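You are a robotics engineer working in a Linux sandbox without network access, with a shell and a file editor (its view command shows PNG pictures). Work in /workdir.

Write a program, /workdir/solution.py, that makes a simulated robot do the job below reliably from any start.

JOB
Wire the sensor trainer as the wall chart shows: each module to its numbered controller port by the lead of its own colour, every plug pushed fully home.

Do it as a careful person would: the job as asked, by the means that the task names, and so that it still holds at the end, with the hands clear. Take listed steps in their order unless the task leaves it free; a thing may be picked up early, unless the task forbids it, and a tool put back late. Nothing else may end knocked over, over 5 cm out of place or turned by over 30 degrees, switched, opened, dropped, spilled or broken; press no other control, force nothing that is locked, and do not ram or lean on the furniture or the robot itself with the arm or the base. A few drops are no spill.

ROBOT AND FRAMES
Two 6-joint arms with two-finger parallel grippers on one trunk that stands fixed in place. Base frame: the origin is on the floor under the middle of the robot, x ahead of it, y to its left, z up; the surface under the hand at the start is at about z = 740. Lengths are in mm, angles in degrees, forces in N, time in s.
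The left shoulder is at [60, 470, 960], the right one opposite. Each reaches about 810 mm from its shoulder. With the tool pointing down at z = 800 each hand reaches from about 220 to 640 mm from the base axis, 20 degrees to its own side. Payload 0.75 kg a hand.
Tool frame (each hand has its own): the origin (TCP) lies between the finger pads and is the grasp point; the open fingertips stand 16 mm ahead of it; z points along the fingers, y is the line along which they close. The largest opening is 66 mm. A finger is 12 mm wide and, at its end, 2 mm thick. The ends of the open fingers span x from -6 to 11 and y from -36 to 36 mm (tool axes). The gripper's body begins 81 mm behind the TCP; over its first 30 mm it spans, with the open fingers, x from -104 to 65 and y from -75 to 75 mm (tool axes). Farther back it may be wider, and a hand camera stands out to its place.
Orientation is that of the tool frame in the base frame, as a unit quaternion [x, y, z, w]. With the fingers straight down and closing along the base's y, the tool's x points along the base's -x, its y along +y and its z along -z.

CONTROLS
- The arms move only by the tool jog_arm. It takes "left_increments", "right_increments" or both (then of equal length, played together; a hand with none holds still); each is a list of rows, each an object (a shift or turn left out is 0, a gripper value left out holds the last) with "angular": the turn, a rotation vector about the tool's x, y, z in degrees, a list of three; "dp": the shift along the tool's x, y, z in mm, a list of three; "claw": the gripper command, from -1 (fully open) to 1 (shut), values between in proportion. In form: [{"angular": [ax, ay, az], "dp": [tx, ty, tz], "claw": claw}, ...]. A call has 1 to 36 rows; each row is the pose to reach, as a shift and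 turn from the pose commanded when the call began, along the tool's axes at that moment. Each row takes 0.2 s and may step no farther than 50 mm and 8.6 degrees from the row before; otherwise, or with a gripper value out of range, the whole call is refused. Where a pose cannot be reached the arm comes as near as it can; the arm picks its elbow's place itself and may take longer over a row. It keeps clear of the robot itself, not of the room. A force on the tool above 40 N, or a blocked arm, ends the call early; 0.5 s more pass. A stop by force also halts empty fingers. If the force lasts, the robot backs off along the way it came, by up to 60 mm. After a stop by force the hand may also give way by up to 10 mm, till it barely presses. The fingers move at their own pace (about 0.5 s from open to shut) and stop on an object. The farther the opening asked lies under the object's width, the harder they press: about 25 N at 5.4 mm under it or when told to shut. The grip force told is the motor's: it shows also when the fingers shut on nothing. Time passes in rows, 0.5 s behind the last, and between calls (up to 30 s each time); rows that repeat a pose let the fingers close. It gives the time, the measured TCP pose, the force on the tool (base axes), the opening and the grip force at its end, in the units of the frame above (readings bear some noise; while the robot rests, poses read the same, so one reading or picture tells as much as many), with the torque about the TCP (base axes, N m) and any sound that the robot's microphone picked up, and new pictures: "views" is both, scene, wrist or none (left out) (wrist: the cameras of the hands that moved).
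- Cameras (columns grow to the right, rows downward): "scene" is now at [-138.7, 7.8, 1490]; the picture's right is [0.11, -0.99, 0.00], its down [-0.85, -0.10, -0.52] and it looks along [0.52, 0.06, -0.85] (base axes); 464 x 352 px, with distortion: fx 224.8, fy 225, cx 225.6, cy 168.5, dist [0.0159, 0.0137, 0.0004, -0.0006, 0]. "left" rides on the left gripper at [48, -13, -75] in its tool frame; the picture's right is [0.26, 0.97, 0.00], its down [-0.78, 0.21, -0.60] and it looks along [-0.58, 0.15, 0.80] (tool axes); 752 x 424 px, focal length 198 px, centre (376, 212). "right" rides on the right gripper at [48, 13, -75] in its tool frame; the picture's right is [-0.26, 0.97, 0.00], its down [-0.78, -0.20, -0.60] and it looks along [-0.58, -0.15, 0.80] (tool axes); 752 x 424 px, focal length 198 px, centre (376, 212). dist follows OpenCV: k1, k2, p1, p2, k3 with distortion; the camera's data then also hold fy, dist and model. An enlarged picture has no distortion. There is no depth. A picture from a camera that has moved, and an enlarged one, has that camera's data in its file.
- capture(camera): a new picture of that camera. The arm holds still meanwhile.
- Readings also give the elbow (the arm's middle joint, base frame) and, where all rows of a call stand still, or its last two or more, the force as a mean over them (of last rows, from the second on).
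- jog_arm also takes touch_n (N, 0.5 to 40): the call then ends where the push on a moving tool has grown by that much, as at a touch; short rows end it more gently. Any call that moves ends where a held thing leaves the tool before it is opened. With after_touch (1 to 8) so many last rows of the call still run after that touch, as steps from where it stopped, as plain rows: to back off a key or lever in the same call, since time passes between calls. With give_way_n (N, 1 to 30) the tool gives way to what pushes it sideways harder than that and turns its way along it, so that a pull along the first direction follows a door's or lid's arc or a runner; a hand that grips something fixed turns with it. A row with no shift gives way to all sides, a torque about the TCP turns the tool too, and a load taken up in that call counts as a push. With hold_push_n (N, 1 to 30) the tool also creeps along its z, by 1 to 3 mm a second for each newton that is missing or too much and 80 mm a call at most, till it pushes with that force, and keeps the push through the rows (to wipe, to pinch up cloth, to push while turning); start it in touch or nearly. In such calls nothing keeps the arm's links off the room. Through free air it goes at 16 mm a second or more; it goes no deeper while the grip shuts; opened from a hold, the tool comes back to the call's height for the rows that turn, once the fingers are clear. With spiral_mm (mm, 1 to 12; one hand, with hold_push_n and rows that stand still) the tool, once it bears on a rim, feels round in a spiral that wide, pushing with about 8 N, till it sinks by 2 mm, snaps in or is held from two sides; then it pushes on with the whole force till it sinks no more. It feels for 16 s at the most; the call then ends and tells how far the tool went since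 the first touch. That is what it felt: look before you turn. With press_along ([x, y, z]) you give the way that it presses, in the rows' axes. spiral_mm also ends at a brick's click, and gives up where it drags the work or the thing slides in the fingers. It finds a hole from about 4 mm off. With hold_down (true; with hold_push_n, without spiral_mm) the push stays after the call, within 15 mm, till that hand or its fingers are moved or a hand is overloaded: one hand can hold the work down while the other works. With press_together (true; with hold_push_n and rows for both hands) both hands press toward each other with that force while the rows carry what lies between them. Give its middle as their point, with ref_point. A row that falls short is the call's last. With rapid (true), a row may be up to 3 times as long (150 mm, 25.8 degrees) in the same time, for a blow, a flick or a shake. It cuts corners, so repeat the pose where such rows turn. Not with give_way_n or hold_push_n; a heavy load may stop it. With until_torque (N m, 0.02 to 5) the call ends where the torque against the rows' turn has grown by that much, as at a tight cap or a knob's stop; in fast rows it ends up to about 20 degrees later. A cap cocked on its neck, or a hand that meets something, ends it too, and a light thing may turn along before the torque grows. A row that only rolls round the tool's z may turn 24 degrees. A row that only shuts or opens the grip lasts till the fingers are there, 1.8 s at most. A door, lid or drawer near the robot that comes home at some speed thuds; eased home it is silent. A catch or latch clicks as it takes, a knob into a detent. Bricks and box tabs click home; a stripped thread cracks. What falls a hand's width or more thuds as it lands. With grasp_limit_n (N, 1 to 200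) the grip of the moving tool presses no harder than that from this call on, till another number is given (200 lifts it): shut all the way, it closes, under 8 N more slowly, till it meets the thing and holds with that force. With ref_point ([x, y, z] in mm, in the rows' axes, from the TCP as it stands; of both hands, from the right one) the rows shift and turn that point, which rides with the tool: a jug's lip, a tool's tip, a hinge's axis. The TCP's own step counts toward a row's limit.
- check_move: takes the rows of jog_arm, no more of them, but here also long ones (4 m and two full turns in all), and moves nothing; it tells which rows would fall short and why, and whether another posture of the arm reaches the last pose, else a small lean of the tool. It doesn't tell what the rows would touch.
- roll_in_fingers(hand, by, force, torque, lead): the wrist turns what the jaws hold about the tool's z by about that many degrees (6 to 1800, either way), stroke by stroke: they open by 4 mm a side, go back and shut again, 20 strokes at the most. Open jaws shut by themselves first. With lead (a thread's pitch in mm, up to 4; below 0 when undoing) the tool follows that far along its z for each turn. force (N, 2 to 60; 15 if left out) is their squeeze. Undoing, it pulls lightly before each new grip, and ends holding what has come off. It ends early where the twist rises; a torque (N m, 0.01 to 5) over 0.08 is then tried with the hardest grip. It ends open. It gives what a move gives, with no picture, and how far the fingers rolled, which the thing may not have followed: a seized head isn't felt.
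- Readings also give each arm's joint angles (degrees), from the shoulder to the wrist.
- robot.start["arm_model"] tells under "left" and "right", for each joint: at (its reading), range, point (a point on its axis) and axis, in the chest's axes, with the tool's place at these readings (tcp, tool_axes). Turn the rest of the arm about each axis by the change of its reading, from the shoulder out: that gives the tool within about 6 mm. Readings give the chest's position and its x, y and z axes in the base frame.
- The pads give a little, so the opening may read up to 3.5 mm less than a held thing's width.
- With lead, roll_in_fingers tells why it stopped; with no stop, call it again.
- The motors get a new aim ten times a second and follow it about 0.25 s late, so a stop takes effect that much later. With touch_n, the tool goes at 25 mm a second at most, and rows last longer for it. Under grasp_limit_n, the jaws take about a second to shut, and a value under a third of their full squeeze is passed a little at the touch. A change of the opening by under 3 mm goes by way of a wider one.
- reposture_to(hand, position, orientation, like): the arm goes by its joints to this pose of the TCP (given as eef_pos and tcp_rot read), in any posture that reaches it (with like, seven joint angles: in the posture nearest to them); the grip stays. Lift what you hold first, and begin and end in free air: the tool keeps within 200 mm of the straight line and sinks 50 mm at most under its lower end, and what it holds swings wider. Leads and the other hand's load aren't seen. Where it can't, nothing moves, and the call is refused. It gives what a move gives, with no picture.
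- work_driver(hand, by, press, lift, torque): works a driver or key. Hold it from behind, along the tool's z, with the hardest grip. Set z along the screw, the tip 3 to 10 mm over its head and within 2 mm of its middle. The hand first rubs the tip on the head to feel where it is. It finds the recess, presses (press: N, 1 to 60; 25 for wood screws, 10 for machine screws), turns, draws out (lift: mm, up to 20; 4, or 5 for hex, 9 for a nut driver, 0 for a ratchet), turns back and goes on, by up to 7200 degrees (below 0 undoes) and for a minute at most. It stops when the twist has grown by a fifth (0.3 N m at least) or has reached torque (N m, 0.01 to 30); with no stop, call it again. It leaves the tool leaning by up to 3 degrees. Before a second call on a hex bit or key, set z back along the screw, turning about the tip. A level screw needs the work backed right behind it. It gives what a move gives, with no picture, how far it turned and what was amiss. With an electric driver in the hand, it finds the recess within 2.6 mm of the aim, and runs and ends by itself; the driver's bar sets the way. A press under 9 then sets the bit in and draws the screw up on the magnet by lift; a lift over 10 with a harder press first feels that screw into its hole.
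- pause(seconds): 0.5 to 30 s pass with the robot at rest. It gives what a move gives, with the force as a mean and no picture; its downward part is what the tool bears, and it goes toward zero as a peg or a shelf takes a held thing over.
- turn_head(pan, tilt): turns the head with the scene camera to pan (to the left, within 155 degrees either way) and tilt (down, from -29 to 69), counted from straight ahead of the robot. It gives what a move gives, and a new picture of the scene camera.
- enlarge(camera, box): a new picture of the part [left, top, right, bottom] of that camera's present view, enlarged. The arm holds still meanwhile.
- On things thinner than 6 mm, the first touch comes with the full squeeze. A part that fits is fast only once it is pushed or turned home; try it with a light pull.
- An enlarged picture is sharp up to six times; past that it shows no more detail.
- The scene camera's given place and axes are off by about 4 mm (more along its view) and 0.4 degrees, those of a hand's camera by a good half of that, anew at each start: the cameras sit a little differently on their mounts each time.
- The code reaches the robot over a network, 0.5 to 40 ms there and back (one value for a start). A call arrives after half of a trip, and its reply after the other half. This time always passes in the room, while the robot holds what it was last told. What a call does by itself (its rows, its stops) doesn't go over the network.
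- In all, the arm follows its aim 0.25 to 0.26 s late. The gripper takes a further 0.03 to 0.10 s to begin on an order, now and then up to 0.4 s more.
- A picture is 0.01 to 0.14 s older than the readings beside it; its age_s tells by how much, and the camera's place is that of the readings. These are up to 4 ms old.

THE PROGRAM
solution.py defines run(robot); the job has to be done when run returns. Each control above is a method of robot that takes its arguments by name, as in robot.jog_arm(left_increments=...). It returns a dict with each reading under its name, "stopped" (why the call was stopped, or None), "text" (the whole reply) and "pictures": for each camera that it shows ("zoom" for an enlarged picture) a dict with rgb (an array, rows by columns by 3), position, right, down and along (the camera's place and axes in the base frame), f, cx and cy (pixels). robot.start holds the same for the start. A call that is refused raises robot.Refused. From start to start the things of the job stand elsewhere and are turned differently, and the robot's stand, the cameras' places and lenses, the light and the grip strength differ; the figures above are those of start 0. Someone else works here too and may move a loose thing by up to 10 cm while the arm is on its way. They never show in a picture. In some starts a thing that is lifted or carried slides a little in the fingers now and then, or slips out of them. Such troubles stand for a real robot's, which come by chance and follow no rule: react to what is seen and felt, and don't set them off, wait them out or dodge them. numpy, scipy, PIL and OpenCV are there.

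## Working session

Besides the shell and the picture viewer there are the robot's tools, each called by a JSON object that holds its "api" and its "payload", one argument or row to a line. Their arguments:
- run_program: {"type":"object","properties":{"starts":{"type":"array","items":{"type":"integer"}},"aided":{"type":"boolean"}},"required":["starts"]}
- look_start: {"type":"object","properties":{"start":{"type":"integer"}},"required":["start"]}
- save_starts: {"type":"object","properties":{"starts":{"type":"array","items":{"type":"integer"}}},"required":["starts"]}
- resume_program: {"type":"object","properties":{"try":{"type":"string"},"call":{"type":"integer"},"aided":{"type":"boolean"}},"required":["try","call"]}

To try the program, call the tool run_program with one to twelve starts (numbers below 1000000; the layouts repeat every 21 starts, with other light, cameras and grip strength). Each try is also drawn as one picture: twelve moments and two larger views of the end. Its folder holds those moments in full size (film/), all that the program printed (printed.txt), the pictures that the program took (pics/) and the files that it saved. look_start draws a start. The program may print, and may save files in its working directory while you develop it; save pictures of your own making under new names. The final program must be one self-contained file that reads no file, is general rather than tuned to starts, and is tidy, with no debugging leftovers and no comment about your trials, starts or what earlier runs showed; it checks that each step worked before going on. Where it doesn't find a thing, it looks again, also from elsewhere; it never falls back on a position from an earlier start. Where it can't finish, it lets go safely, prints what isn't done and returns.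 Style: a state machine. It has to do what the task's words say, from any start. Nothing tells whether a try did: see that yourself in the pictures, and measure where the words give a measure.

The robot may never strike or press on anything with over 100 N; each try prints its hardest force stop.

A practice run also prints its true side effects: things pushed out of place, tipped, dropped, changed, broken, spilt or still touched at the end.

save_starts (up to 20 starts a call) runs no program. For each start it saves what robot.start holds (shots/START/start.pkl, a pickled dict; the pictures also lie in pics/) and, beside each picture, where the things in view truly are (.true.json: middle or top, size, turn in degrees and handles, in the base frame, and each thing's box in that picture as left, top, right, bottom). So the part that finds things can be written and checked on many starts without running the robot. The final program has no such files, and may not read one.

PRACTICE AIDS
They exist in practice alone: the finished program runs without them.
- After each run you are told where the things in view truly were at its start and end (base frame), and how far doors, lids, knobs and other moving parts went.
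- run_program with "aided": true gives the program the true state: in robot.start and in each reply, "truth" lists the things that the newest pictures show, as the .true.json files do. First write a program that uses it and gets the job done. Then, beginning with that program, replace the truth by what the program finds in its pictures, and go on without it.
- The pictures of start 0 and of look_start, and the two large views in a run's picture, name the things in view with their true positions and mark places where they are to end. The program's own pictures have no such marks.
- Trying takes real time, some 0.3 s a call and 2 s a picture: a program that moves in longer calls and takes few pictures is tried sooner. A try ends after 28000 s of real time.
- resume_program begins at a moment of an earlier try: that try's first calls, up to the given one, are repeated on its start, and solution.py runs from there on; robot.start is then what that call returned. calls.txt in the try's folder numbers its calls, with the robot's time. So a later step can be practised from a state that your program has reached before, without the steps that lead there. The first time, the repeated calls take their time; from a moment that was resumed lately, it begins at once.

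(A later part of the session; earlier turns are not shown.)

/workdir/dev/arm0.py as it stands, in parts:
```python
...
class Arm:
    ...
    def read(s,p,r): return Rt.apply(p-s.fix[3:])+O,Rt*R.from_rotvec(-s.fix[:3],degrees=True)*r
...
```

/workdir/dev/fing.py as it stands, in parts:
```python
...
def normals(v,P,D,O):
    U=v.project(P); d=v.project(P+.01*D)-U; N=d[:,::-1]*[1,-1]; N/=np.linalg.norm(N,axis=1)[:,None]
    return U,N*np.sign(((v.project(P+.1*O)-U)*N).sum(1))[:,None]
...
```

```bash
cd /workdir; cat > sol/1_geometry.py <<'EOF'
"""Wires the sensor trainer as its wall chart shows.

The head camera finds the trainer, reads the chart and finds the loose plugs. For each plug a hand
then finds its own place from the lettering of the socket wall, picks the plug up, measures how it
lies in the fingers, leads the pin into the socket and pushes till it snaps.

Lengths are in mm, angles in degrees, forces in N. Unless said otherwise, places are in the trainer's
frame: its origin is on the mat in the middle of the socket wall, X runs into the sockets, Y to the
left and Z up.
"""
import itertools
from dataclasses import dataclass

import cv2
import numpy as np
from scipy import ndimage
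from scipy.optimize import least_squares, linear_sum_assignment
from scipy.spatial.transform import Rotation

# The trainer.
MAT_HEIGHT = 752.0
MODULE_Y = (320, 245, 170, -170, -245, -320)
PORT_Y = (90, 54, 18, -18, -54, -90)
SOCKET_Z, TOP_Z, WALL_X = 28.0, 56.0, 75.0
HUES = {"red": 0, "orange": 24, "yellow": 48, "green": 138, "blue": 218}
COLOURS = (*HUES, "white")

# A plug, as (place along its axis from the middle of its body, radius).
PLUG_PARTS = {
    "body": ((13, 5.3), (12.3, 6), (-12.3, 6), (-13, 5.3)),
    "boot": ((-13, 4.0), (-23, 2.7)),
    "cable": ((-23, 2.2), (-34, 2.6)),
}
PLUG_RADIUS, PLUG_TIP, PIN_LENGTH = 6.0, 27.0, 14.0

INWARD, LEFTWARD, UP = np.eye(3)


# ---------------------------------------------------------------- geometry

def turn(vector):
    return Rotation.from_rotvec(vector, degrees=True)


def turn_between(start, end):
    return (end * start.inv()).as_rotvec(degrees=True)


def grid(x, y, z):
    """All points with these coordinates; of the three, one is a number and two are ranges."""
    return np.stack(np.meshgrid(x, y, z, indexing="ij"), -1).squeeze().astype(float)


@dataclass
class Pose:
    pos: np.ndarray
    rot: Rotation

    def __mul__(self, other):
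        return Pose(self.apply(other.pos), self.rot * other.rot)

    def apply(self, points):
        return np.asarray(points, float) @ self.rot.as_matrix().T + self.pos

    def inv(self):
        return Pose(-self.rot.inv().apply(self.pos), self.rot.inv())

    def shifted(self, shift):
        return Pose(self.pos + shift, self.rot)

    @property
    def axis(self):
        return self.rot.apply(INWARD)


def correction(values, pivot):
    """The motion given by six values: a turn about the pivot, then a shift."""
    rot = turn(values[:3])
    return Pose(pivot - rot.apply(pivot) + values[3:], rot)


@dataclass
class View:
    """A picture without distortion, with its camera's place and axes."""
    rgb: np.ndarray
    pos: np.ndarray
    axes: np.ndarray
    focal: float
    centre: np.ndarray

    @classmethod
    def of(cls, picture):
        axes = Rotation.from_matrix([picture["right"], picture["down"], picture["along"]]).as_matrix()
        return cls(np.asarray(picture["rgb"], np.float32), np.array(picture["position"], float), axes,
                   picture["f"], np.array([picture["cx"], picture["cy"]]) - 0.5)

    def moved(self, motion):
        return View(self.rgb, motion.apply(self.pos), motion.rot.apply(self.axes), self.focal, self.centre)

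    def project(self, points):
        local = (np.asarray(points, float) - self.pos) @ self.axes.T
        return local[..., :2] / np.maximum(local[..., 2:], 1.0) * self.focal + self.centre

    def scale(self, points):
        """Pixels per mm at these points."""
        return self.focal / np.maximum((np.asarray(points) - self.pos) @ self.axes[2], 1.0)

    def on_wall(self, pixels):
        """Where the rays of these pixels meet the socket wall."""
        rays = (pixels - self.centre) / self.focal @ self.axes[:2] + self.axes[2]
        return self.pos - rays * (self.pos[0] / rays[..., :1])

    def sample(self, points):
        return pick(self.rgb, self.project(points))

    def box(self, points):
        """The box around these points, to ask for an enlargement."""
        pixels = self.project(np.reshape(points, (-1, 3)))
        size = np.array(self.rgb.shape[1::-1])
        low = np.clip(pixels.min(0), 0, size - 24)
        return [int(v) for v in np.r_[low, np.clip(pixels.max(0) + 1, low + 24, size)]]


# ---------------------------------------------------------------- picture helpers

def pick(image, pixels):
    """The image's values at a two-dimensional array of pixels."""
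    pixels = pixels.astype(np.float32)
    return cv2.remap(image, pixels[..., 0], pixels[..., 1], cv2.INTER_LINEAR, borderMode=cv2.BORDER_REPLICATE)


def blur(image, sigma):
    return cv2.GaussianBlur(image, (0, 0), sigma)


def ramp(values, low, high):
    return np.clip((values - low) / (high - low), 0, 1)


def vertex(before, middle, after):
    """The offset of a parabola's top from the middle one of three samples."""
    return 0.5 * (before - after) / np.minimum(before - 2 * middle + after, -1e-6)


def peaks(score, spacing, least, count):
    """Row and column, to a fraction, of the best local maxima."""
    top = (score == ndimage.maximum_filter(score, spacing)) & (score > least)
    found = sorted(np.argwhere(top[1:-1, 1:-1]) + 1, key=lambda at: -score[tuple(at)])[:count]
    return [np.array([r + vertex(*score[r - 1:r + 2, c]), c + vertex(*score[r, c - 1:c + 2])]) for r, c in found]


def falling_edges(image, pixels, normals, reach):
    """Along each normal, the point within reach where the image falls most steeply, and that slope."""
    steps = np.linspace(-reach, reach, int(4 * reach) | 1)
    step = steps[1] - steps[0]
    slope = -np.gradient(pick(image, pixels[:, None] + normals[:, None] * steps[:, None]), axis=1) / step
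    best = np.argmax(slope * (1 - 0.5 * (steps / reach) ** 2), 1).clip(1, len(steps) - 2)
    before, middle, after = (slope[np.arange(len(best)), best + k] for k in (-1, 0, 1))
    offset = steps[best] + step * vertex(before, middle, after).clip(-1, 1)
    return pixels + normals * offset[:, None], middle * (middle >= np.maximum(before, after))


def colour_maps(rgb):
    """For each colour, how surely each pixel has it. White is what is grey and brighter than its surround."""
    hue, saturation, value = cv2.split(cv2.cvtColor(rgb + np.float32(1), cv2.COLOR_RGB2HSV))
    apart = np.array([np.abs((hue - h + 180) % 360 - 180) for h in HUES.values()])
    vivid = ramp(saturation, 0.33, 0.48) * ramp(value, 20, 40) * (apart.min(0) < 35)
    maps = {name: (vivid * (apart.argmin(0) == k)).astype(np.float32) for k, name in enumerate(HUES)}
    surround = cv2.medianBlur(value.clip(1, 255).astype(np.uint8), 41)
    maps["white"] = (ramp(value / surround, 1.2, 1.5) * ramp(saturation, 0.33, 0.22)).astype(np.float32)
    return maps


def name_colours(patches):
    """Gives six patches the six colours, one each; the patch without any is the white one."""
    shares = [[maps[name].mean() for name in HUES] + [0.03] for maps in map(colour_maps, patches)]
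    rows, columns = linear_sum_assignment(shares, maximize=True)
    if np.array(shares)[rows, columns].min() < 0.03:
        return None
    return [COLOURS[k] for k in columns]


EOF
cat > sol/2_survey.py <<'EOF'
# ---------------------------------------------------------------- the trainer and its chart

def find_trainer(view):
    """The trainer's frame in the base frame, to a few mm, from the row of coloured module tops."""
    xs, ys = np.arange(280, 800, 2.5), np.arange(-700, 800, 2.5)
    rgb = view.sample(grid(xs, ys, MAT_HEIGHT + TOP_Z))
    chroma = blur(np.ptp(rgb, axis=2) / (rgb.max(2) + 20), 1)
    window = grid(np.arange(-90, 111, 2.5), np.arange(-380, 381, 2.5), 0)
    best = (0.5, None)
    for yaw in np.arange(-15, 15.1, 1):
        rot = turn(yaw * UP)
        x, y, _ = np.moveaxis(window @ rot.as_matrix(), -1, 0)
        tops = (np.abs(x - 23) < 36) & (np.abs(y[..., None] - MODULE_Y).min(-1) < 30)
        score = cv2.matchTemplate(chroma, blur(tops.astype(np.float32), 1), cv2.TM_CCOEFF_NORMED)
        for at in peaks(score, 9, best[0], 1):
            place = np.r_[(xs[0], ys[0]) + 2.5 * at - window[0, 0, :2], MAT_HEIGHT]
            best = (score.max(), Pose(place, rot))
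    return best[1]


def find_hole(view, near, reach):
    """The middle of an empty socket within reach of a point of the socket wall, or None."""
    per_mm = 5
    span = np.arange(-reach - 5, reach + 5.1, 1 / per_mm)
    points = near + grid(0, span, span)
    bright = blur(view.sample(points).max(2), 0.4 * per_mm)
    angles = np.radians(np.arange(0, 360, 30))
    ring = np.sort([ndimage.shift(bright, 4.2 * per_mm * np.array([np.cos(a), np.sin(a)]), order=1)
                    for a in angles], axis=0)
    core = blur(bright, 0.7 * per_mm)
    for row, column in np.round(peaks((ring[2] - core) / (ring[-3] + 10), 4 * per_mm, 0.2, 1)).astype(int):
        inside = np.linalg.norm(points - points[row, column], axis=2) < 3.2
        weight = np.clip(0.7 * ring[2, row, column] + 0.3 * core[row, column] - bright, 0, None) * inside
        return np.tensordot(weight, points, 2) / weight.sum()
    return None


def fit_to_holes(views):
    """The motion that lays the sockets in these views of the head camera on their known places, or None."""
    sockets = grid(0, MODULE_Y + PORT_Y, SOCKET_Z)
    seen = []
    for socket in sockets:
        view = view_of(views, socket)
        hole = find_hole(view, socket, 10)
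        if hole is not None:
            seen.append((view, view.project(hole), socket))
    if len(seen) < 8:
        return None

    def misfit(values):
        motion = correction(values, np.zeros(3))
        errors = [(view.moved(motion).on_wall(pixel) - socket)[1:] for view, pixel, socket in seen]
        return np.r_[np.ravel(errors) / 0.15, values / (0.4, 0.4, 3, 15, 15, 6)]

    fit = least_squares(misfit, np.zeros(6), loss="soft_l1")
    print('holes', len(seen), fit.x, np.abs(fit.fun[:-6]).max() * .15)  # DBG
    return correction(fit.x, np.zeros(3)) if np.median(np.abs(fit.fun)) < 3 else None


def view_of(views, point):
    """The view that has this point nearest to its middle."""
    return min(views, key=lambda view: np.abs(view.project(point)[0] - view.rgb.shape[1] / 2))


def glyph(bright):
    """The largest bright shape of a patch, scaled to a fixed size."""
    labels, _ = ndimage.label(bright > (np.median(bright) + bright.max()) / 2)
    shape = labels == np.argmax(np.bincount(labels.ravel())[1:]) + 1
    cut = cv2.resize(bright[ndimage.find_objects(shape.astype(int))[0]], (20, 28), interpolation=cv2.INTER_AREA)
    return blur(cut, 1).ravel()


def read_chart(chart_view, views):
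    """For each colour the Y of its port: the chart's numbers are matched with those on the controller."""
    rgb = chart_view.sample(grid(WALL_X, np.arange(300, -300, -0.5), np.arange(400, 60, -0.5))).swapaxes(0, 1)
    bright = np.ascontiguousarray(rgb.max(2))
    dark = ndimage.binary_fill_holes(bright < 0.55 * np.median(bright))
    labels, _ = ndimage.label(ndimage.binary_opening(dark, np.ones((25, 25))))
    fields = [(rows, columns) for rows, columns in ndimage.find_objects(labels)
              if 35 < rows.stop - rows.start < 75 and 70 < columns.stop - columns.start < 130]
    if len(fields) != len(PORT_Y):
        return None
    colours = name_colours([np.ascontiguousarray(rgb[rows, :columns.start]) for rows, columns in fields])
    asked = [glyph(bright[field][3:-3, 15:-15]) for field in fields]
    printed = []
    for y in PORT_Y:
        patch = grid(np.arange(36, 3, -0.5), np.arange(y + 16, y - 16, -0.5), TOP_Z)
        printed.append(glyph(view_of(views, patch[0, 0]).sample(patch).max(2)))
    likeness = np.corrcoef(asked, printed)[:len(fields), len(fields):]
    rows, ports = linear_sum_assignment(likeness, maximize=True)
    print('chart', colours, ports + 1, likeness[rows, ports], np.sort(likeness, 1)[:, -2])  # DBG
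    if colours is None or likeness[rows, ports].min() < 0.6:
        return None
    return {colour: PORT_Y[port] for colour, port in zip(colours, ports)}


def read_modules(views):
    """For each colour the Y of its module."""
    tops = [grid(np.arange(3, 55), np.arange(y - 26, y + 26), TOP_Z) for y in MODULE_Y]
    colours = name_colours([view_of(views, top[0, 26]).sample(top) for top in tops])
    return colours and dict(zip(colours, MODULE_Y))


EOF
cat > dev/off.py <<'EOF'
import sys,json,pickle,glob,time
for f in sorted(glob.glob('/workdir/sol/[1-9]*.py')): exec(compile(open(f).read(),f,'exec'))
np.set_printoptions(precision=2,suppress=True,linewidth=170)
def load(f):
    d=json.load(open(f+'.json')); d['rgb']=cv2.imread(f+'.png')[:,:,::-1].copy(); return View.of(d)
def show(ims,cols=1,name='m'):
    ims=[np.clip(i if i.ndim==3 else np.dstack([i]*3),0,255).astype(np.uint8)[:,:,::-1] for i in ims]
    H=max(i.shape[0] for i in ims)+2; W=max(i.shape[1] for i in ims)+2; rows=-(-len(ims)//cols)
    m=np.zeros((rows*H,cols*W,3),np.uint8)
    for k,i in enumerate(ims): m[k//cols*H:k//cols*H+i.shape[0],k%cols*W:k%cols*W+i.shape[1]]=i
    cv2.imwrite(f'/workdir/tmp/{name}.png',m)
EOF
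cat > dev/t3.py <<'EOF'
exec(open('/workdir/dev/off.py').read())
ims=[]
for n in (3,5,8,12):
    t=time.time(); v=load(f'/workdir/runs/012_start{n}/pics/004_zoom'); F=find_trainer(v); print(n,F.pos,F.rot.as_rotvec(degrees=True),time.time()-t)
    z=load(f'/workdir/runs/012_start{n}/pics/005_zoom').moved(F.inv()); c=load(f'/workdir/runs/012_start{n}/pics/006_zoom').moved(F.inv())
    print([find_hole(z,np.array([0,y,28.]),10) for y in (18,-18,-54,-90)])
    print(read_chart(c,[z]),read_modules([v.moved(F.inv())]))
    ims+=[z.sample(grid(np.arange(90,-30,-.5),np.arange(200,-280,-.5),TOP_Z)),c.sample(grid(WALL_X, np.arange(300, -300, -1), np.arange(400, 60, -1))).swapaxes(0,1)]
show(ims,2)
EOF
python3 dev/t3.py
```

```text
3 [545.58 101.91 752.  ] [-0. -0. -1.] 0.14185357093811035
[array([ 0.  , 18.26, 26.7 ]), array([  0. , -17.7,  26.7]), array([  0.  , -53.64,  26.71]), array([  0.  , -89.65,  26.7 ])]
None {'red': 320, 'yellow': 245, 'blue': 170, 'green': -170, 'white': -245, 'orange': -320}
5 [505.52  83.01 752.  ] [0. 0. 1.] 0.13959407806396484
[array([ 0.  , 19.11, 26.55]), array([  0.  , -17.17,  26.64]), array([  0.  , -53.43,  26.66]), array([  0.  , -89.63,  26.77])]
None {'red': 320, 'yellow': 245, 'blue': 170, 'green': -170, 'white': -245, 'orange': -320}
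8 [542.8  177.54 752.  ] [0. 0. 1.] 0.13805675506591797
[array([ 0.  , 19.69, 27.19]), array([  0.  , -16.35,  27.16]), array([  0.  , -52.33,  27.24]), array([  0.  , -88.38,  27.25])]
chart ['red', 'yellow', 'blue', 'green', 'white', 'orange'] [2 3 4 1 6 5] [-0.22  0.98  0.98  0.25  0.94  0.95] [-0.01  0.45  0.21  0.09  0.76  0.74]
None {'red': 320, 'yellow': 245, 'blue': 170, 'green': -170, 'white': -245, 'orange': -320}
12 [497.69  10.95 752.  ] [0. 0. 1.] 0.1352524757385254
[array([ 0.  , 18.64, 24.91]), array([  0.  , -17.63,  24.65]), array([  0.  , -53.89,  24.33]), array([  0.  , -90.15,  24.06])]
None {'red': 320, 'yellow': 245, 'blue': 170, 'green': -170, 'white': -245, 'orange': -320}
```

View /workdir/tmp/m.png

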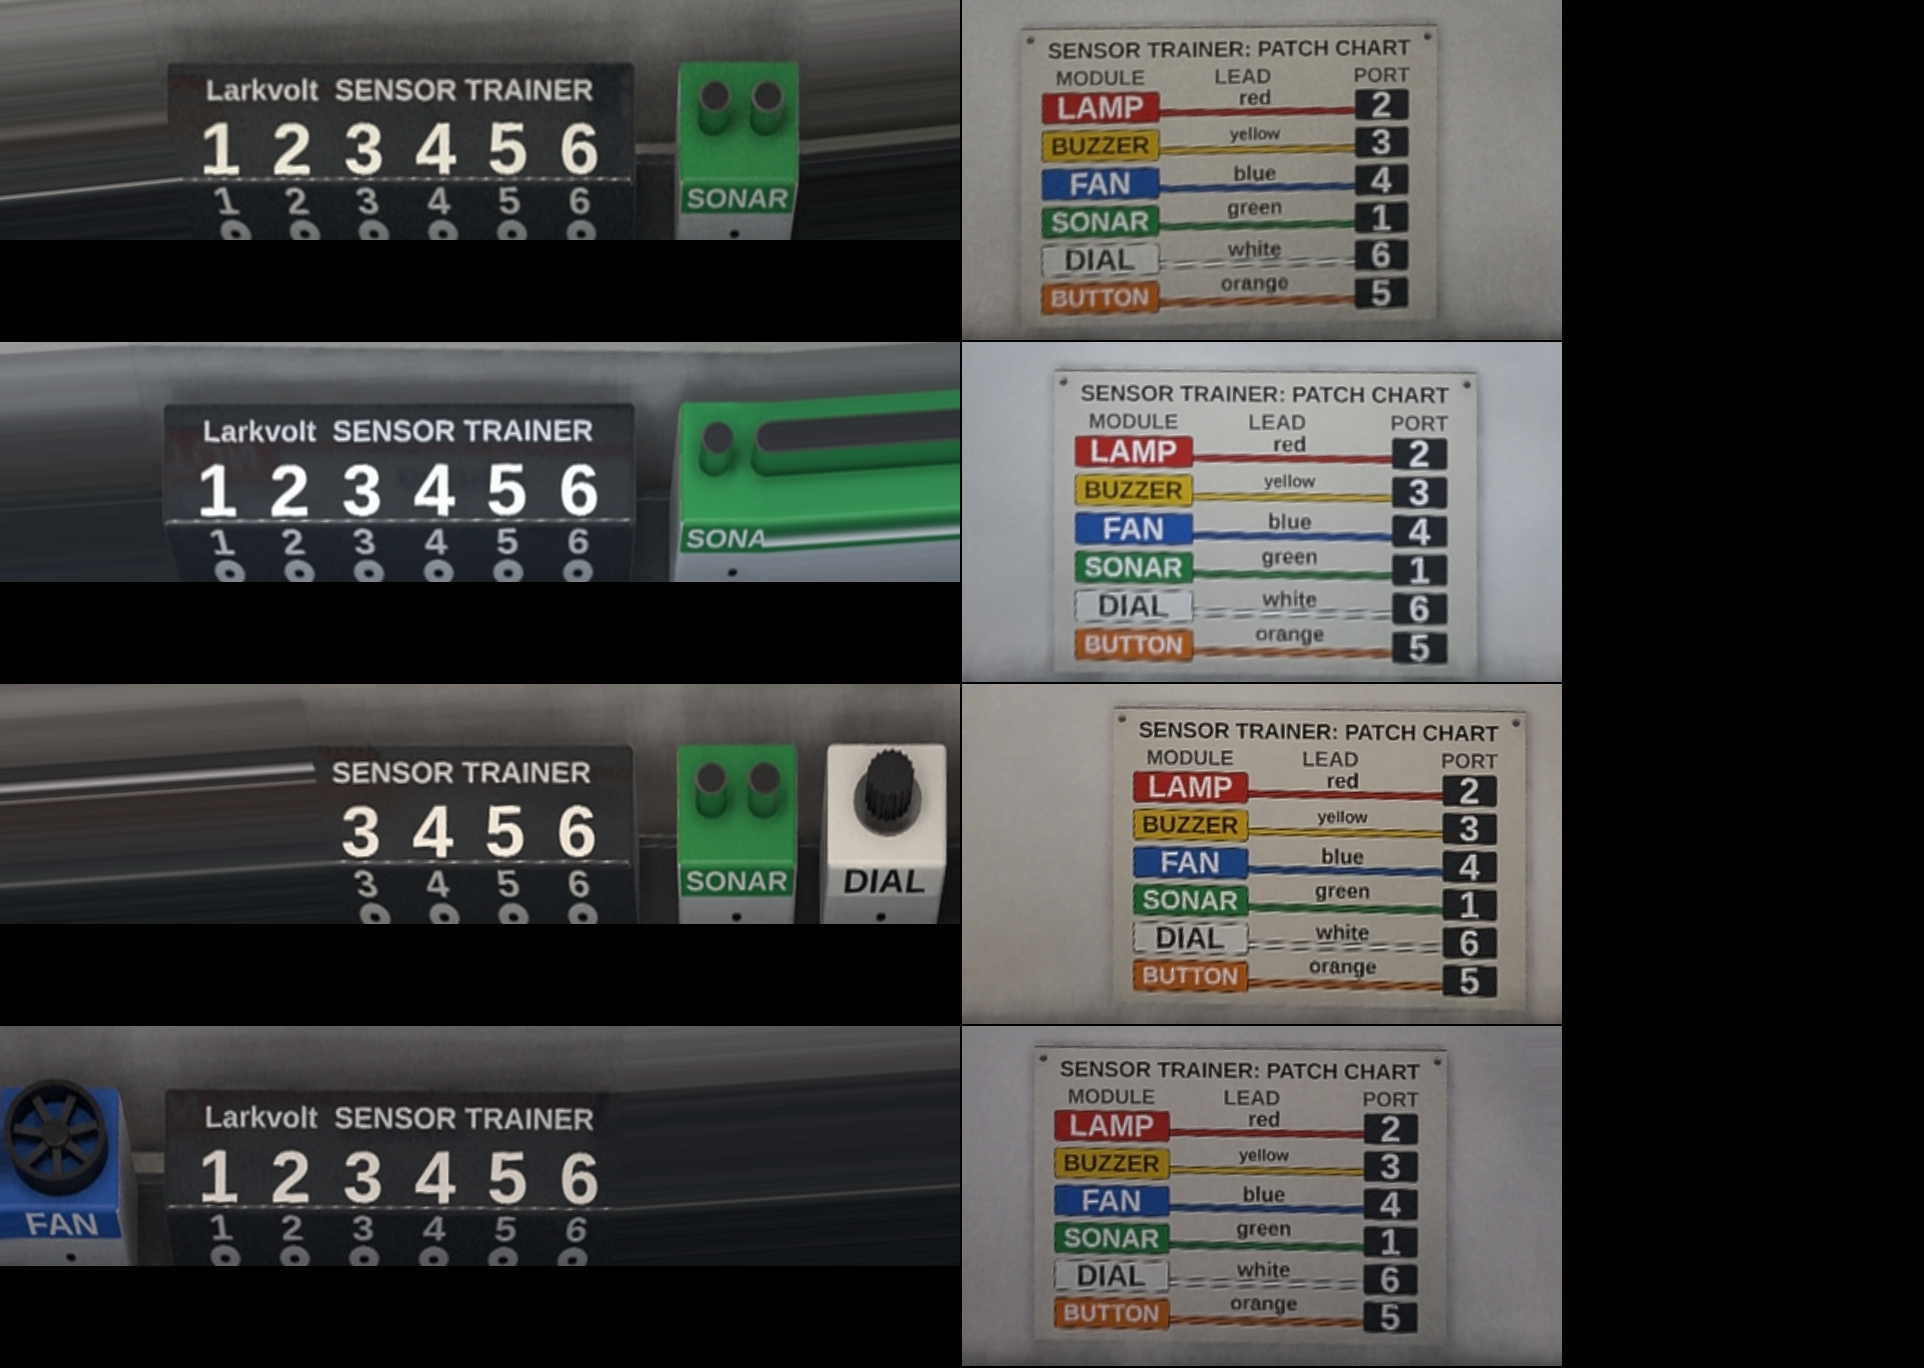

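```bash
cd /workdir; python3 - <<'EOF'
s=open('sol/2_survey.py').read()
s=s.replace("""    dark = ndimage.binary_fill_holes(bright < 0.55 * np.median(bright))
    labels, _ = ndimage.label(ndimage.binary_opening(dark, np.ones((25, 25))))
""","""    dark = ndimage.grey_opening(bright, (1, 50)) < 0.5 * np.median(bright)
    labels, _ = ndimage.label(ndimage.binary_opening(dark, np.ones((42, 60))))
""").replace("35 < rows.stop - rows.start < 75 and 70 < columns.stop - columns.start < 130","rows.stop - rows.start < 80 and 80 < columns.stop - columns.start < 135")
s=s.replace("np.arange(36, 3, -0.5)","np.arange(34, 1.5, -0.5)").replace("np.arange(300, -300, -0.5), np.arange(400, 60, -0.5)","np.arange(350, -350, -0.5), np.arange(420, 60, -0.5)")
open('sol/2_survey.py','w').write(s)
EOF
python3 dev/t3.py | grep chart
cat > sol/3_plugs.py <<'EOF'
# ---------------------------------------------------------------- plugs

def lying(x, y, yaw):
    return Pose(np.array([x, y, PLUG_RADIUS]), turn(yaw * UP))


def yaw_of(pose):
    return np.degrees(np.arctan2(pose.axis[1], pose.axis[0]))


def find_plugs(view, xs, ys):
    """The plugs that lie on the mat within these ranges, as (colour, pose), the clearest first."""
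    xs, ys = np.arange(xs[0] - 45, xs[1] + 45), np.arange(ys[0] - 45, ys[1] + 45)
    maps = colour_maps(view.sample(grid(xs, ys, PLUG_RADIUS)))
    stencil = ((grid(np.arange(-12, 13, 3), (-4, -2, 0, 2, 4), 0), 1.0),
               (grid(np.arange(-12, 13, 3), (-12, -10, 10, 12), 0), -1.0),
               (grid(np.arange(21, 34, 3), (-4, -2, 2, 4), 0), -0.4),
               (grid(np.arange(-36, -15, 3), (-1, 1), 0), 0.3))
    points = np.concatenate([part.reshape(-1, 3) for part, _ in stencil])
    weights = np.concatenate([np.full(part.size // 3, 3 * weight / part.size) for part, weight in stencil])
    yaws, shifts = np.arange(-180, 180, 6), grid(np.arange(-9, 10, 1.5), np.arange(-9, 10, 1.5), 0).reshape(-1, 3)
    turned = np.array([turn(yaw * UP).apply(points) for yaw in yaws])
    trials = (turned[:, None] + shifts[:, None]).reshape(-1, len(points), 3)[..., :2]
    found = []
    for colour, share in maps.items():
        share = blur(share, 0.8)
        for at in peaks(blur(share[44:-44, 44:-44], 3.5), 15, 0.62, 8):
            score = pick(share, (trials + at + 44)[..., ::-1]) @ weights
            good = np.maximum(score - score.max() + 0.04, 0).reshape(len(yaws), -1)
            place = at + 44 + (xs[0], ys[0]) + good.sum(0) @ shifts[:, :2] / good.sum()
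            yaw = np.angle(good.sum(1) @ np.exp(1j * np.radians(yaws)), deg=True)
            found.append((score.max(), colour, lying(*place, yaw)))
    plugs = []
    for score, colour, pose in sorted(found, key=lambda entry: -entry[0]):
        if score > 0.75 and all(np.linalg.norm(pose.pos - other.pos) > 20 or colour != name for name, other in plugs):
            plugs.append((colour, pose))
            SCORES.append(round(float(score), 2))  # DBG
    return plugs


SCORES = []  # DBG
def plug_outline(view, pose):
    """Points, in the plug's own frame, on the outline that it shows, and their outward normals in the picture."""
    angles = np.radians(np.arange(0, 360, 30))
    hulls = {}
    for name, profile in PLUG_PARTS.items():
        corners = np.array([(x, r * np.cos(a), r * np.sin(a)) for x, r in profile for a in angles])
        pixels = view.project(pose.apply(corners)).astype(np.float32)
        order = cv2.convexHull(pixels, returnPoints=False)[:, 0]
        hulls[name] = corners[order], pixels[order]
    per_mm = view.scale(pose.pos)
    points, normals = [], []
    for name in ("body", "boot"):
        corners, pixels = hulls[name]
        sides = np.roll(pixels, -1, 0) - pixels
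        lengths = np.linalg.norm(sides, axis=1) + 1e-9
        run = np.r_[0, np.cumsum(lengths)]
        for along in np.arange(0, run[-1], 0.8 * per_mm):
            k = min(np.searchsorted(run, along, "right"), len(sides)) - 1
            share = (along - run[k]) / lengths[k]
            pixel = pixels[k] + share * sides[k]
            if all(cv2.pointPolygonTest(hull, (float(pixel[0]), float(pixel[1])), True) < -0.4 * per_mm
                   for other, (_, hull) in hulls.items() if other != name):
                normal = sides[k, ::-1] * (1, -1) / lengths[k]
                normals.append(normal * np.sign((pixel - pixels.mean(0)) @ normal))
                points.append(corners[k] + share * (corners[(k + 1) % len(sides)] - corners[k]))
    return np.array(points), np.array(normals)


TINTS = {"red": (1, -0.6, -0.4), "yellow": (0.4, 0.6, -1), "blue": (-0.8, -0.2, 1),
         "green": (-0.6, 1, -0.4), "orange": (1, -0.1, -0.9), "white": (0.5, 0.3, 0)}


def fit_plug(view, colour, guess, spread):
    """Lays a plug's outline on the picture, near the guess.

    The spread tells how far it may be off: turns about the frame's axes, then shifts along them.
    Returns the pose and the share of the outline that meets an edge.
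    """
    image = blur(view.rgb @ np.float32(TINTS[colour]), 1.0)
    per_mm = view.scale(guess.pos)

    def posed(values):
        return correction(values, guess.pos) * guess

    def refine(values, spin, reaches):
        for reach in reaches:
            points, normals = plug_outline(view, posed(values) * Pose(np.zeros(3), turn(spin * INWARD)))
            points = turn(spin * INWARD).apply(points)
            edges, slope = falling_edges(image, view.project(posed(values).apply(points)), normals, reach * per_mm)
            sharp = slope > max(1.0, 0.15 * np.percentile(slope, 75))

            def misses(trial):
                return ((view.project(posed(trial).apply(points)) - edges) * normals).sum(1)[sharp] / per_mm

            values = least_squares(lambda trial: np.r_[misses(trial) / (0.12 * reach), trial / spread],
                                   values, loss="cauchy", max_nfev=30).x
        off = np.abs(misses(values))
        return np.maximum(1 - (off / 0.3) ** 2, 0).sum() / len(sharp), values

    _, rough = refine(np.zeros(6), 0, (4, 3, 1.5))
    share, values = max((refine(rough, spin, (1, 0.6)) for spin in (0, 10, 20)), key=lambda entry: entry[0])
    return posed(values), share


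EOF
cat > dev/t4.py <<'EOF'
exec(open('/workdir/dev/off.py').read())
for n in (3,5,8,12):
    v=load(f'/workdir/runs/012_start{n}/pics/004_zoom'); F=find_trainer(v); t=time.time(); SCORES.clear()
    P=find_plugs(v.moved(F.inv()),(-290,-15),(-370,370)); print(n,time.time()-t,SCORES)
    print([(c,int(p.pos[0]),int(p.pos[1]),int(yaw_of(p))) for c,p in P])
EOF
python3 dev/t4.py
```

```text
chart ['red', 'yellow', 'blue', 'green', 'white', 'orange'] [2 3 4 1 6 5] [0.98 0.98 0.98 0.98 0.95 0.94] [0.57 0.63 0.2  0.39 0.63 0.62]
chart ['red', 'yellow', 'blue', 'green', 'white', 'orange'] [2 3 4 1 6 5] [0.98 0.98 0.97 0.97 0.96 0.94] [0.52 0.56 0.19 0.33 0.68 0.72]
chart ['red', 'yellow', 'blue', 'green', 'white', 'orange'] [2 3 4 1 6 5] [ 0.    0.98  0.98 -0.33  0.94  0.95] [ 0.    0.45  0.21 -0.02  0.76  0.74]
chart ['red', 'yellow', 'blue', 'green', 'white', 'orange'] [2 3 4 1 6 5] [0.99 0.98 0.98 0.97 0.95 0.95] [0.55 0.55 0.11 0.35 0.75 0.73]
3 0.4790966510772705 [1.3, 1.3, 1.29, 1.29, 1.28, 1.28, 1.27, 1.25, 1.25, 1.24, 1.1, 1.08, 0.9, 0.88, 0.86, 0.82, 0.82, 0.82, 0.81, 0.8]
[('orange', -69, -150, 0), ('orange', -70, -202, 0), ('white', -69, -268, 0), ('white', -69, -320, 0), ('red', -71, 202, 0), ('blue', -69, 84, 0), ('red', -70, 150, 0), ('blue', -70, 32, 0), ('yellow', -70, 268, 2), ('yellow', -70, 320, 2), ('green', -70, -84, 0), ('green', -70, -33, 0), ('yellow', -254, 266, 176), ('orange', -195, -206, -124), ('yellow', -129, 317, -168), ('orange', -153, -200, 174), ('yellow', -195, 261, -134), ('yellow', -187, 320, 163), ('yellow', -166, 268, 143), ('orange', -267, -156, -166)]
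5 0.2949361801147461 [1.29, 1.29, 1.29, 1.28, 1.28, 1.28, 1.27, 1.27, 1.25, 1.24, 1.17, 1.13, 0.76]
[('blue', -71, 33, 0), ('blue', -71, 85, 0), ('white', -69, -269, 0), ('white', -69, -322, 0), ('orange', -71, -151, 0), ('orange', -70, -203, 0), ('red', -72, 152, 0), ('red', -72, 204, 0), ('yellow', -72, 271, 2), ('yellow', -71, 323, 1), ('green', -70, -32, 0), ('green', -70, -84, 0), ('blue', -130, 84, -177)]
8 0.4773738384246826 [1.3, 1.29, 1.29, 1.29, 1.29, 1.27, 1.27, 1.26, 1.23, 1.2, 1.1, 1.08, 1.01, 0.99, 0.93, 0.89, 0.89, 0.85, 0.84, 0.81]
[('orange', -69, -149, 0), ('orange', -69, -201, 0), ('white', -69, -267, 0), ('red', -71, 204, 0), ('white', -69, -319, 0), ('red', -70, 152, 0), ('blue', -70, 86, 0), ('blue', -70, 34, 0), ('yellow', -69, 270, 1), ('yellow', -69, 321, 2), ('green', -70, -31, 0), ('green', -70, -83, 0), ('yellow', -249, 320, -180), ('yellow', -256, 269, 174), ('orange', -257, -199, 173), ('yellow', -132, 318, -170), ('yellow', -123, 267, -169), ('orange', -192, -205, -147), ('yellow', -173, 321, 169), ('yellow', -214, 321, 13)]
12 0.4671638011932373 [1.3, 1.29, 1.29, 1.29, 1.29, 1.29, 1.28, 1.28, 1.27, 1.27, 1.12, 1.1, 0.96, 0.92, 0.91, 0.9, 0.88, 0.86, 0.79, 0.78, 0.77, 0.76]
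[('orange', -72, -150, 0), ('orange', -73, -202, 0), ('red', -71, 204, 0), ('blue', -71, 86, 0), ('blue', -72, 33, 0), ('red', -71, 152, 0), ('yellow', -69, 270, 0), ('white', -73, -268, 0), ('white', -73, -319, 0), ('yellow', -70, 322, 0), ('green', -72, -84, 0), ('green', -72, -31, 0), ('yellow', -257, 271, 174), ('yellow', -108, 322, 176), ('yellow', -107, 270, 175), ('orange', -108, -149, -179), ('orange', -170, -198, 167), ('yellow', -244, 322, 178), ('orange', -130, -201, 179), ('yellow', -177, 323, 24), ('yellow', -133, 268, -175), ('orange', -174, -145, 162)]
```

```bash
cd /workdir; python3 - <<'EOF'
s=open('sol/1_geometry.py').read()
a=s.index("def colour_maps"); b=s.index("def name_colours")
s=s[:a]+'''def colour_maps(rgb):
    """For each colour, how surely each pixel has it. White is what is grey and brighter than its surround."""
    hue, saturation, value = cv2.split(cv2.cvtColor(rgb + np.float32(1), cv2.COLOR_RGB2HSV))
    apart = np.array([np.abs((hue - h + 180) % 360 - 180) for h in HUES.values()])
    vivid = ramp(saturation, 0.3, 0.45) * ramp(value, 20, 40) * (apart.min(0) < 35)
    surround = cv2.medianBlur(value.clip(1, 255).astype(np.uint8), 41)
    pale = ramp(value / surround, 1.15, 1.35) * ramp(saturation, 0.33, 0.22)
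    amounts = {name: vivid * (apart.argmin(0) == k) * saturation * value for k, name in enumerate(HUES)}
    amounts["white"] = pale * (value - surround)
    return {name: ramp(amount / (ndimage.maximum_filter(amount, 9) + 5), 0.35, 0.55).astype(np.float32)
            for name, amount in amounts.items()}


'''+s[b:]
open('sol/1_geometry.py','w').write(s)
s=open('sol/3_plugs.py').read()
s=s.replace("(-4, -2, 0, 2, 4), 0), 1.0)","(-4.5, -3, 0, 3, 4.5), 0), 1.0)").replace("(-4, -2, 2, 4), 0), -0.4)","(-3, -1, 1, 3), 0), -0.4)")
open('sol/3_plugs.py','w').write(s)
EOF
python3 dev/t4.py; python3 dev/t3.py | grep -v array
```

```text
3 0.4096496105194092 [1.28, 1.28, 1.27, 1.26, 1.26, 1.26, 1.24, 1.24, 1.23, 1.19, 1.09, 1.07, 0.83, 0.8, 0.78, 0.77, 0.76]
[('yellow', -71, 320, 0), ('yellow', -71, 268, 0), ('blue', -70, 84, 0), ('red', -71, 202, 0), ('orange', -70, -150, 0), ('orange', -71, -202, 0), ('red', -71, 150, 0), ('blue', -71, 32, 0), ('white', -69, -320, 0), ('white', -69, -268, 0), ('green', -72, -84, 0), ('green', -71, -32, 0), ('yellow', -258, 269, 172), ('yellow', -164, 269, 167), ('orange', -125, -205, -174), ('yellow', -223, 322, 174), ('yellow', -182, 321, 153)]
5 0.2665832042694092 [1.29, 1.29, 1.27, 1.26, 1.25, 1.25, 1.24, 1.24, 1.24, 1.24, 1.23, 1.16]
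[('blue', -71, 86, 0), ('blue', -71, 33, 0), ('yellow', -73, 270, 0), ('yellow', -73, 323, 0), ('orange', -71, -151, 0), ('white', -69, -322, 0), ('orange', -71, -203, 0), ('red', -72, 152, 0), ('red', -72, 204, 0), ('white', -69, -269, 0), ('green', -72, -32, 0), ('green', -71, -84, 0)]
8 0.36992526054382324 [1.28, 1.28, 1.27, 1.26, 1.25, 1.25, 1.25, 1.25, 1.21, 1.19, 1.1, 1.06, 0.89, 0.85, 0.78, 0.78, 0.78, 0.77, 0.75]
[('yellow', -71, 322, 0), ('yellow', -71, 270, 0), ('red', -71, 204, 0), ('blue', -71, 86, 0), ('red', -71, 152, 0), ('orange', -71, -149, 0), ('orange', -70, -201, 0), ('blue', -71, 34, 0), ('white', -69, -266, 0), ('white', -68, -319, 0), ('green', -71, -31, 0), ('green', -71, -83, 0), ('yellow', -97, 269, -175), ('yellow', -259, 271, 171), ('yellow', -167, 323, 118), ('yellow', -130, 265, -161), ('yellow', -142, 317, -68), ('yellow', -208, 321, 175), ('orange', -140, -201, -178)]
12 0.3825643062591553 [1.28, 1.27, 1.26, 1.26, 1.25, 1.25, 1.24, 1.23, 1.19, 1.18, 1.11, 1.08, 0.85, 0.82, 0.79, 0.77, 0.77, 0.76, 0.76, 0.75]
[('yellow', -71, 322, 0), ('yellow', -71, 270, 0), ('orange', -74, -202, 0), ('blue', -72, 86, 0), ('blue', -72, 33, 0), ('orange', -74, -150, 0), ('red', -71, 204, 0), ('red', -72, 152, 0), ('white', -73, -320, 0), ('white', -72, -268, 0), ('green', -73, -84, 0), ('green', -73, -31, 0), ('yellow', -97, 321, -178), ('yellow', -101, 269, -178), ('yellow', -257, 272, 172), ('orange', -125, -202, -177), ('orange', -128, -151, -174), ('orange', -170, -197, 102), ('yellow', -143, 318, -174), ('yellow', -135, 266, -173)]
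3 [545.58 101.91 752.  ] [-0. -0. -1.] 0.14040756225585938
chart ['red', 'yellow', 'blue', 'green', 'white', 'orange'] [2 3 4 1 6 5] [0.98 0.98 0.98 0.98 0.95 0.94] [0.57 0.63 0.2  0.39 0.63 0.62]
{'red': 54, 'yellow': 18, 'blue': -18, 'green': 90, 'white': -90, 'orange': -54} {'red': 320, 'yellow': 245, 'blue': 170, 'green': -170, 'white': -245, 'orange': -320}
5 [505.52  83.01 752.  ] [0. 0. 1.] 0.14105582237243652
chart ['red', 'yellow', 'blue', 'green', 'white', 'orange'] [2 3 4 1 6 5] [0.98 0.98 0.97 0.97 0.96 0.94] [0.52 0.56 0.19 0.33 0.68 0.72]
{'red': 54, 'yellow': 18, 'blue': -18, 'green': 90, 'white': -90, 'orange': -54} {'red': 320, 'yellow': 245, 'blue': 170, 'green': -170, 'white': -245, 'orange': -320}
8 [542.8  177.54 752.  ] [0. 0. 1.] 0.14072823524475098
chart ['red', 'yellow', 'blue', 'green', 'white', 'orange'] [2 3 4 1 6 5] [ 0.    0.98  0.98 -0.33  0.94  0.95] [ 0.    0.45  0.21 -0.02  0.76  0.74]
None {'red': 320, 'yellow': 245, 'blue': 170, 'green': -170, 'white': -245, 'orange': -320}
12 [497.69  10.95 752.  ] [0. 0. 1.] 0.13930392265319824
chart ['red', 'yellow', 'blue', 'green', 'white', 'orange'] [2 3 4 1 6 5] [0.99 0.98 0.98 0.97 0.95 0.95] [0.55 0.55 0.11 0.35 0.75 0.73]
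{'red': 54, 'yellow': 18, 'blue': -18, 'green': 90, 'white': -90, 'orange': -54} {'red': 320, 'yellow': 245, 'blue': 170, 'green': -170, 'white': -245, 'orange': -320}
```

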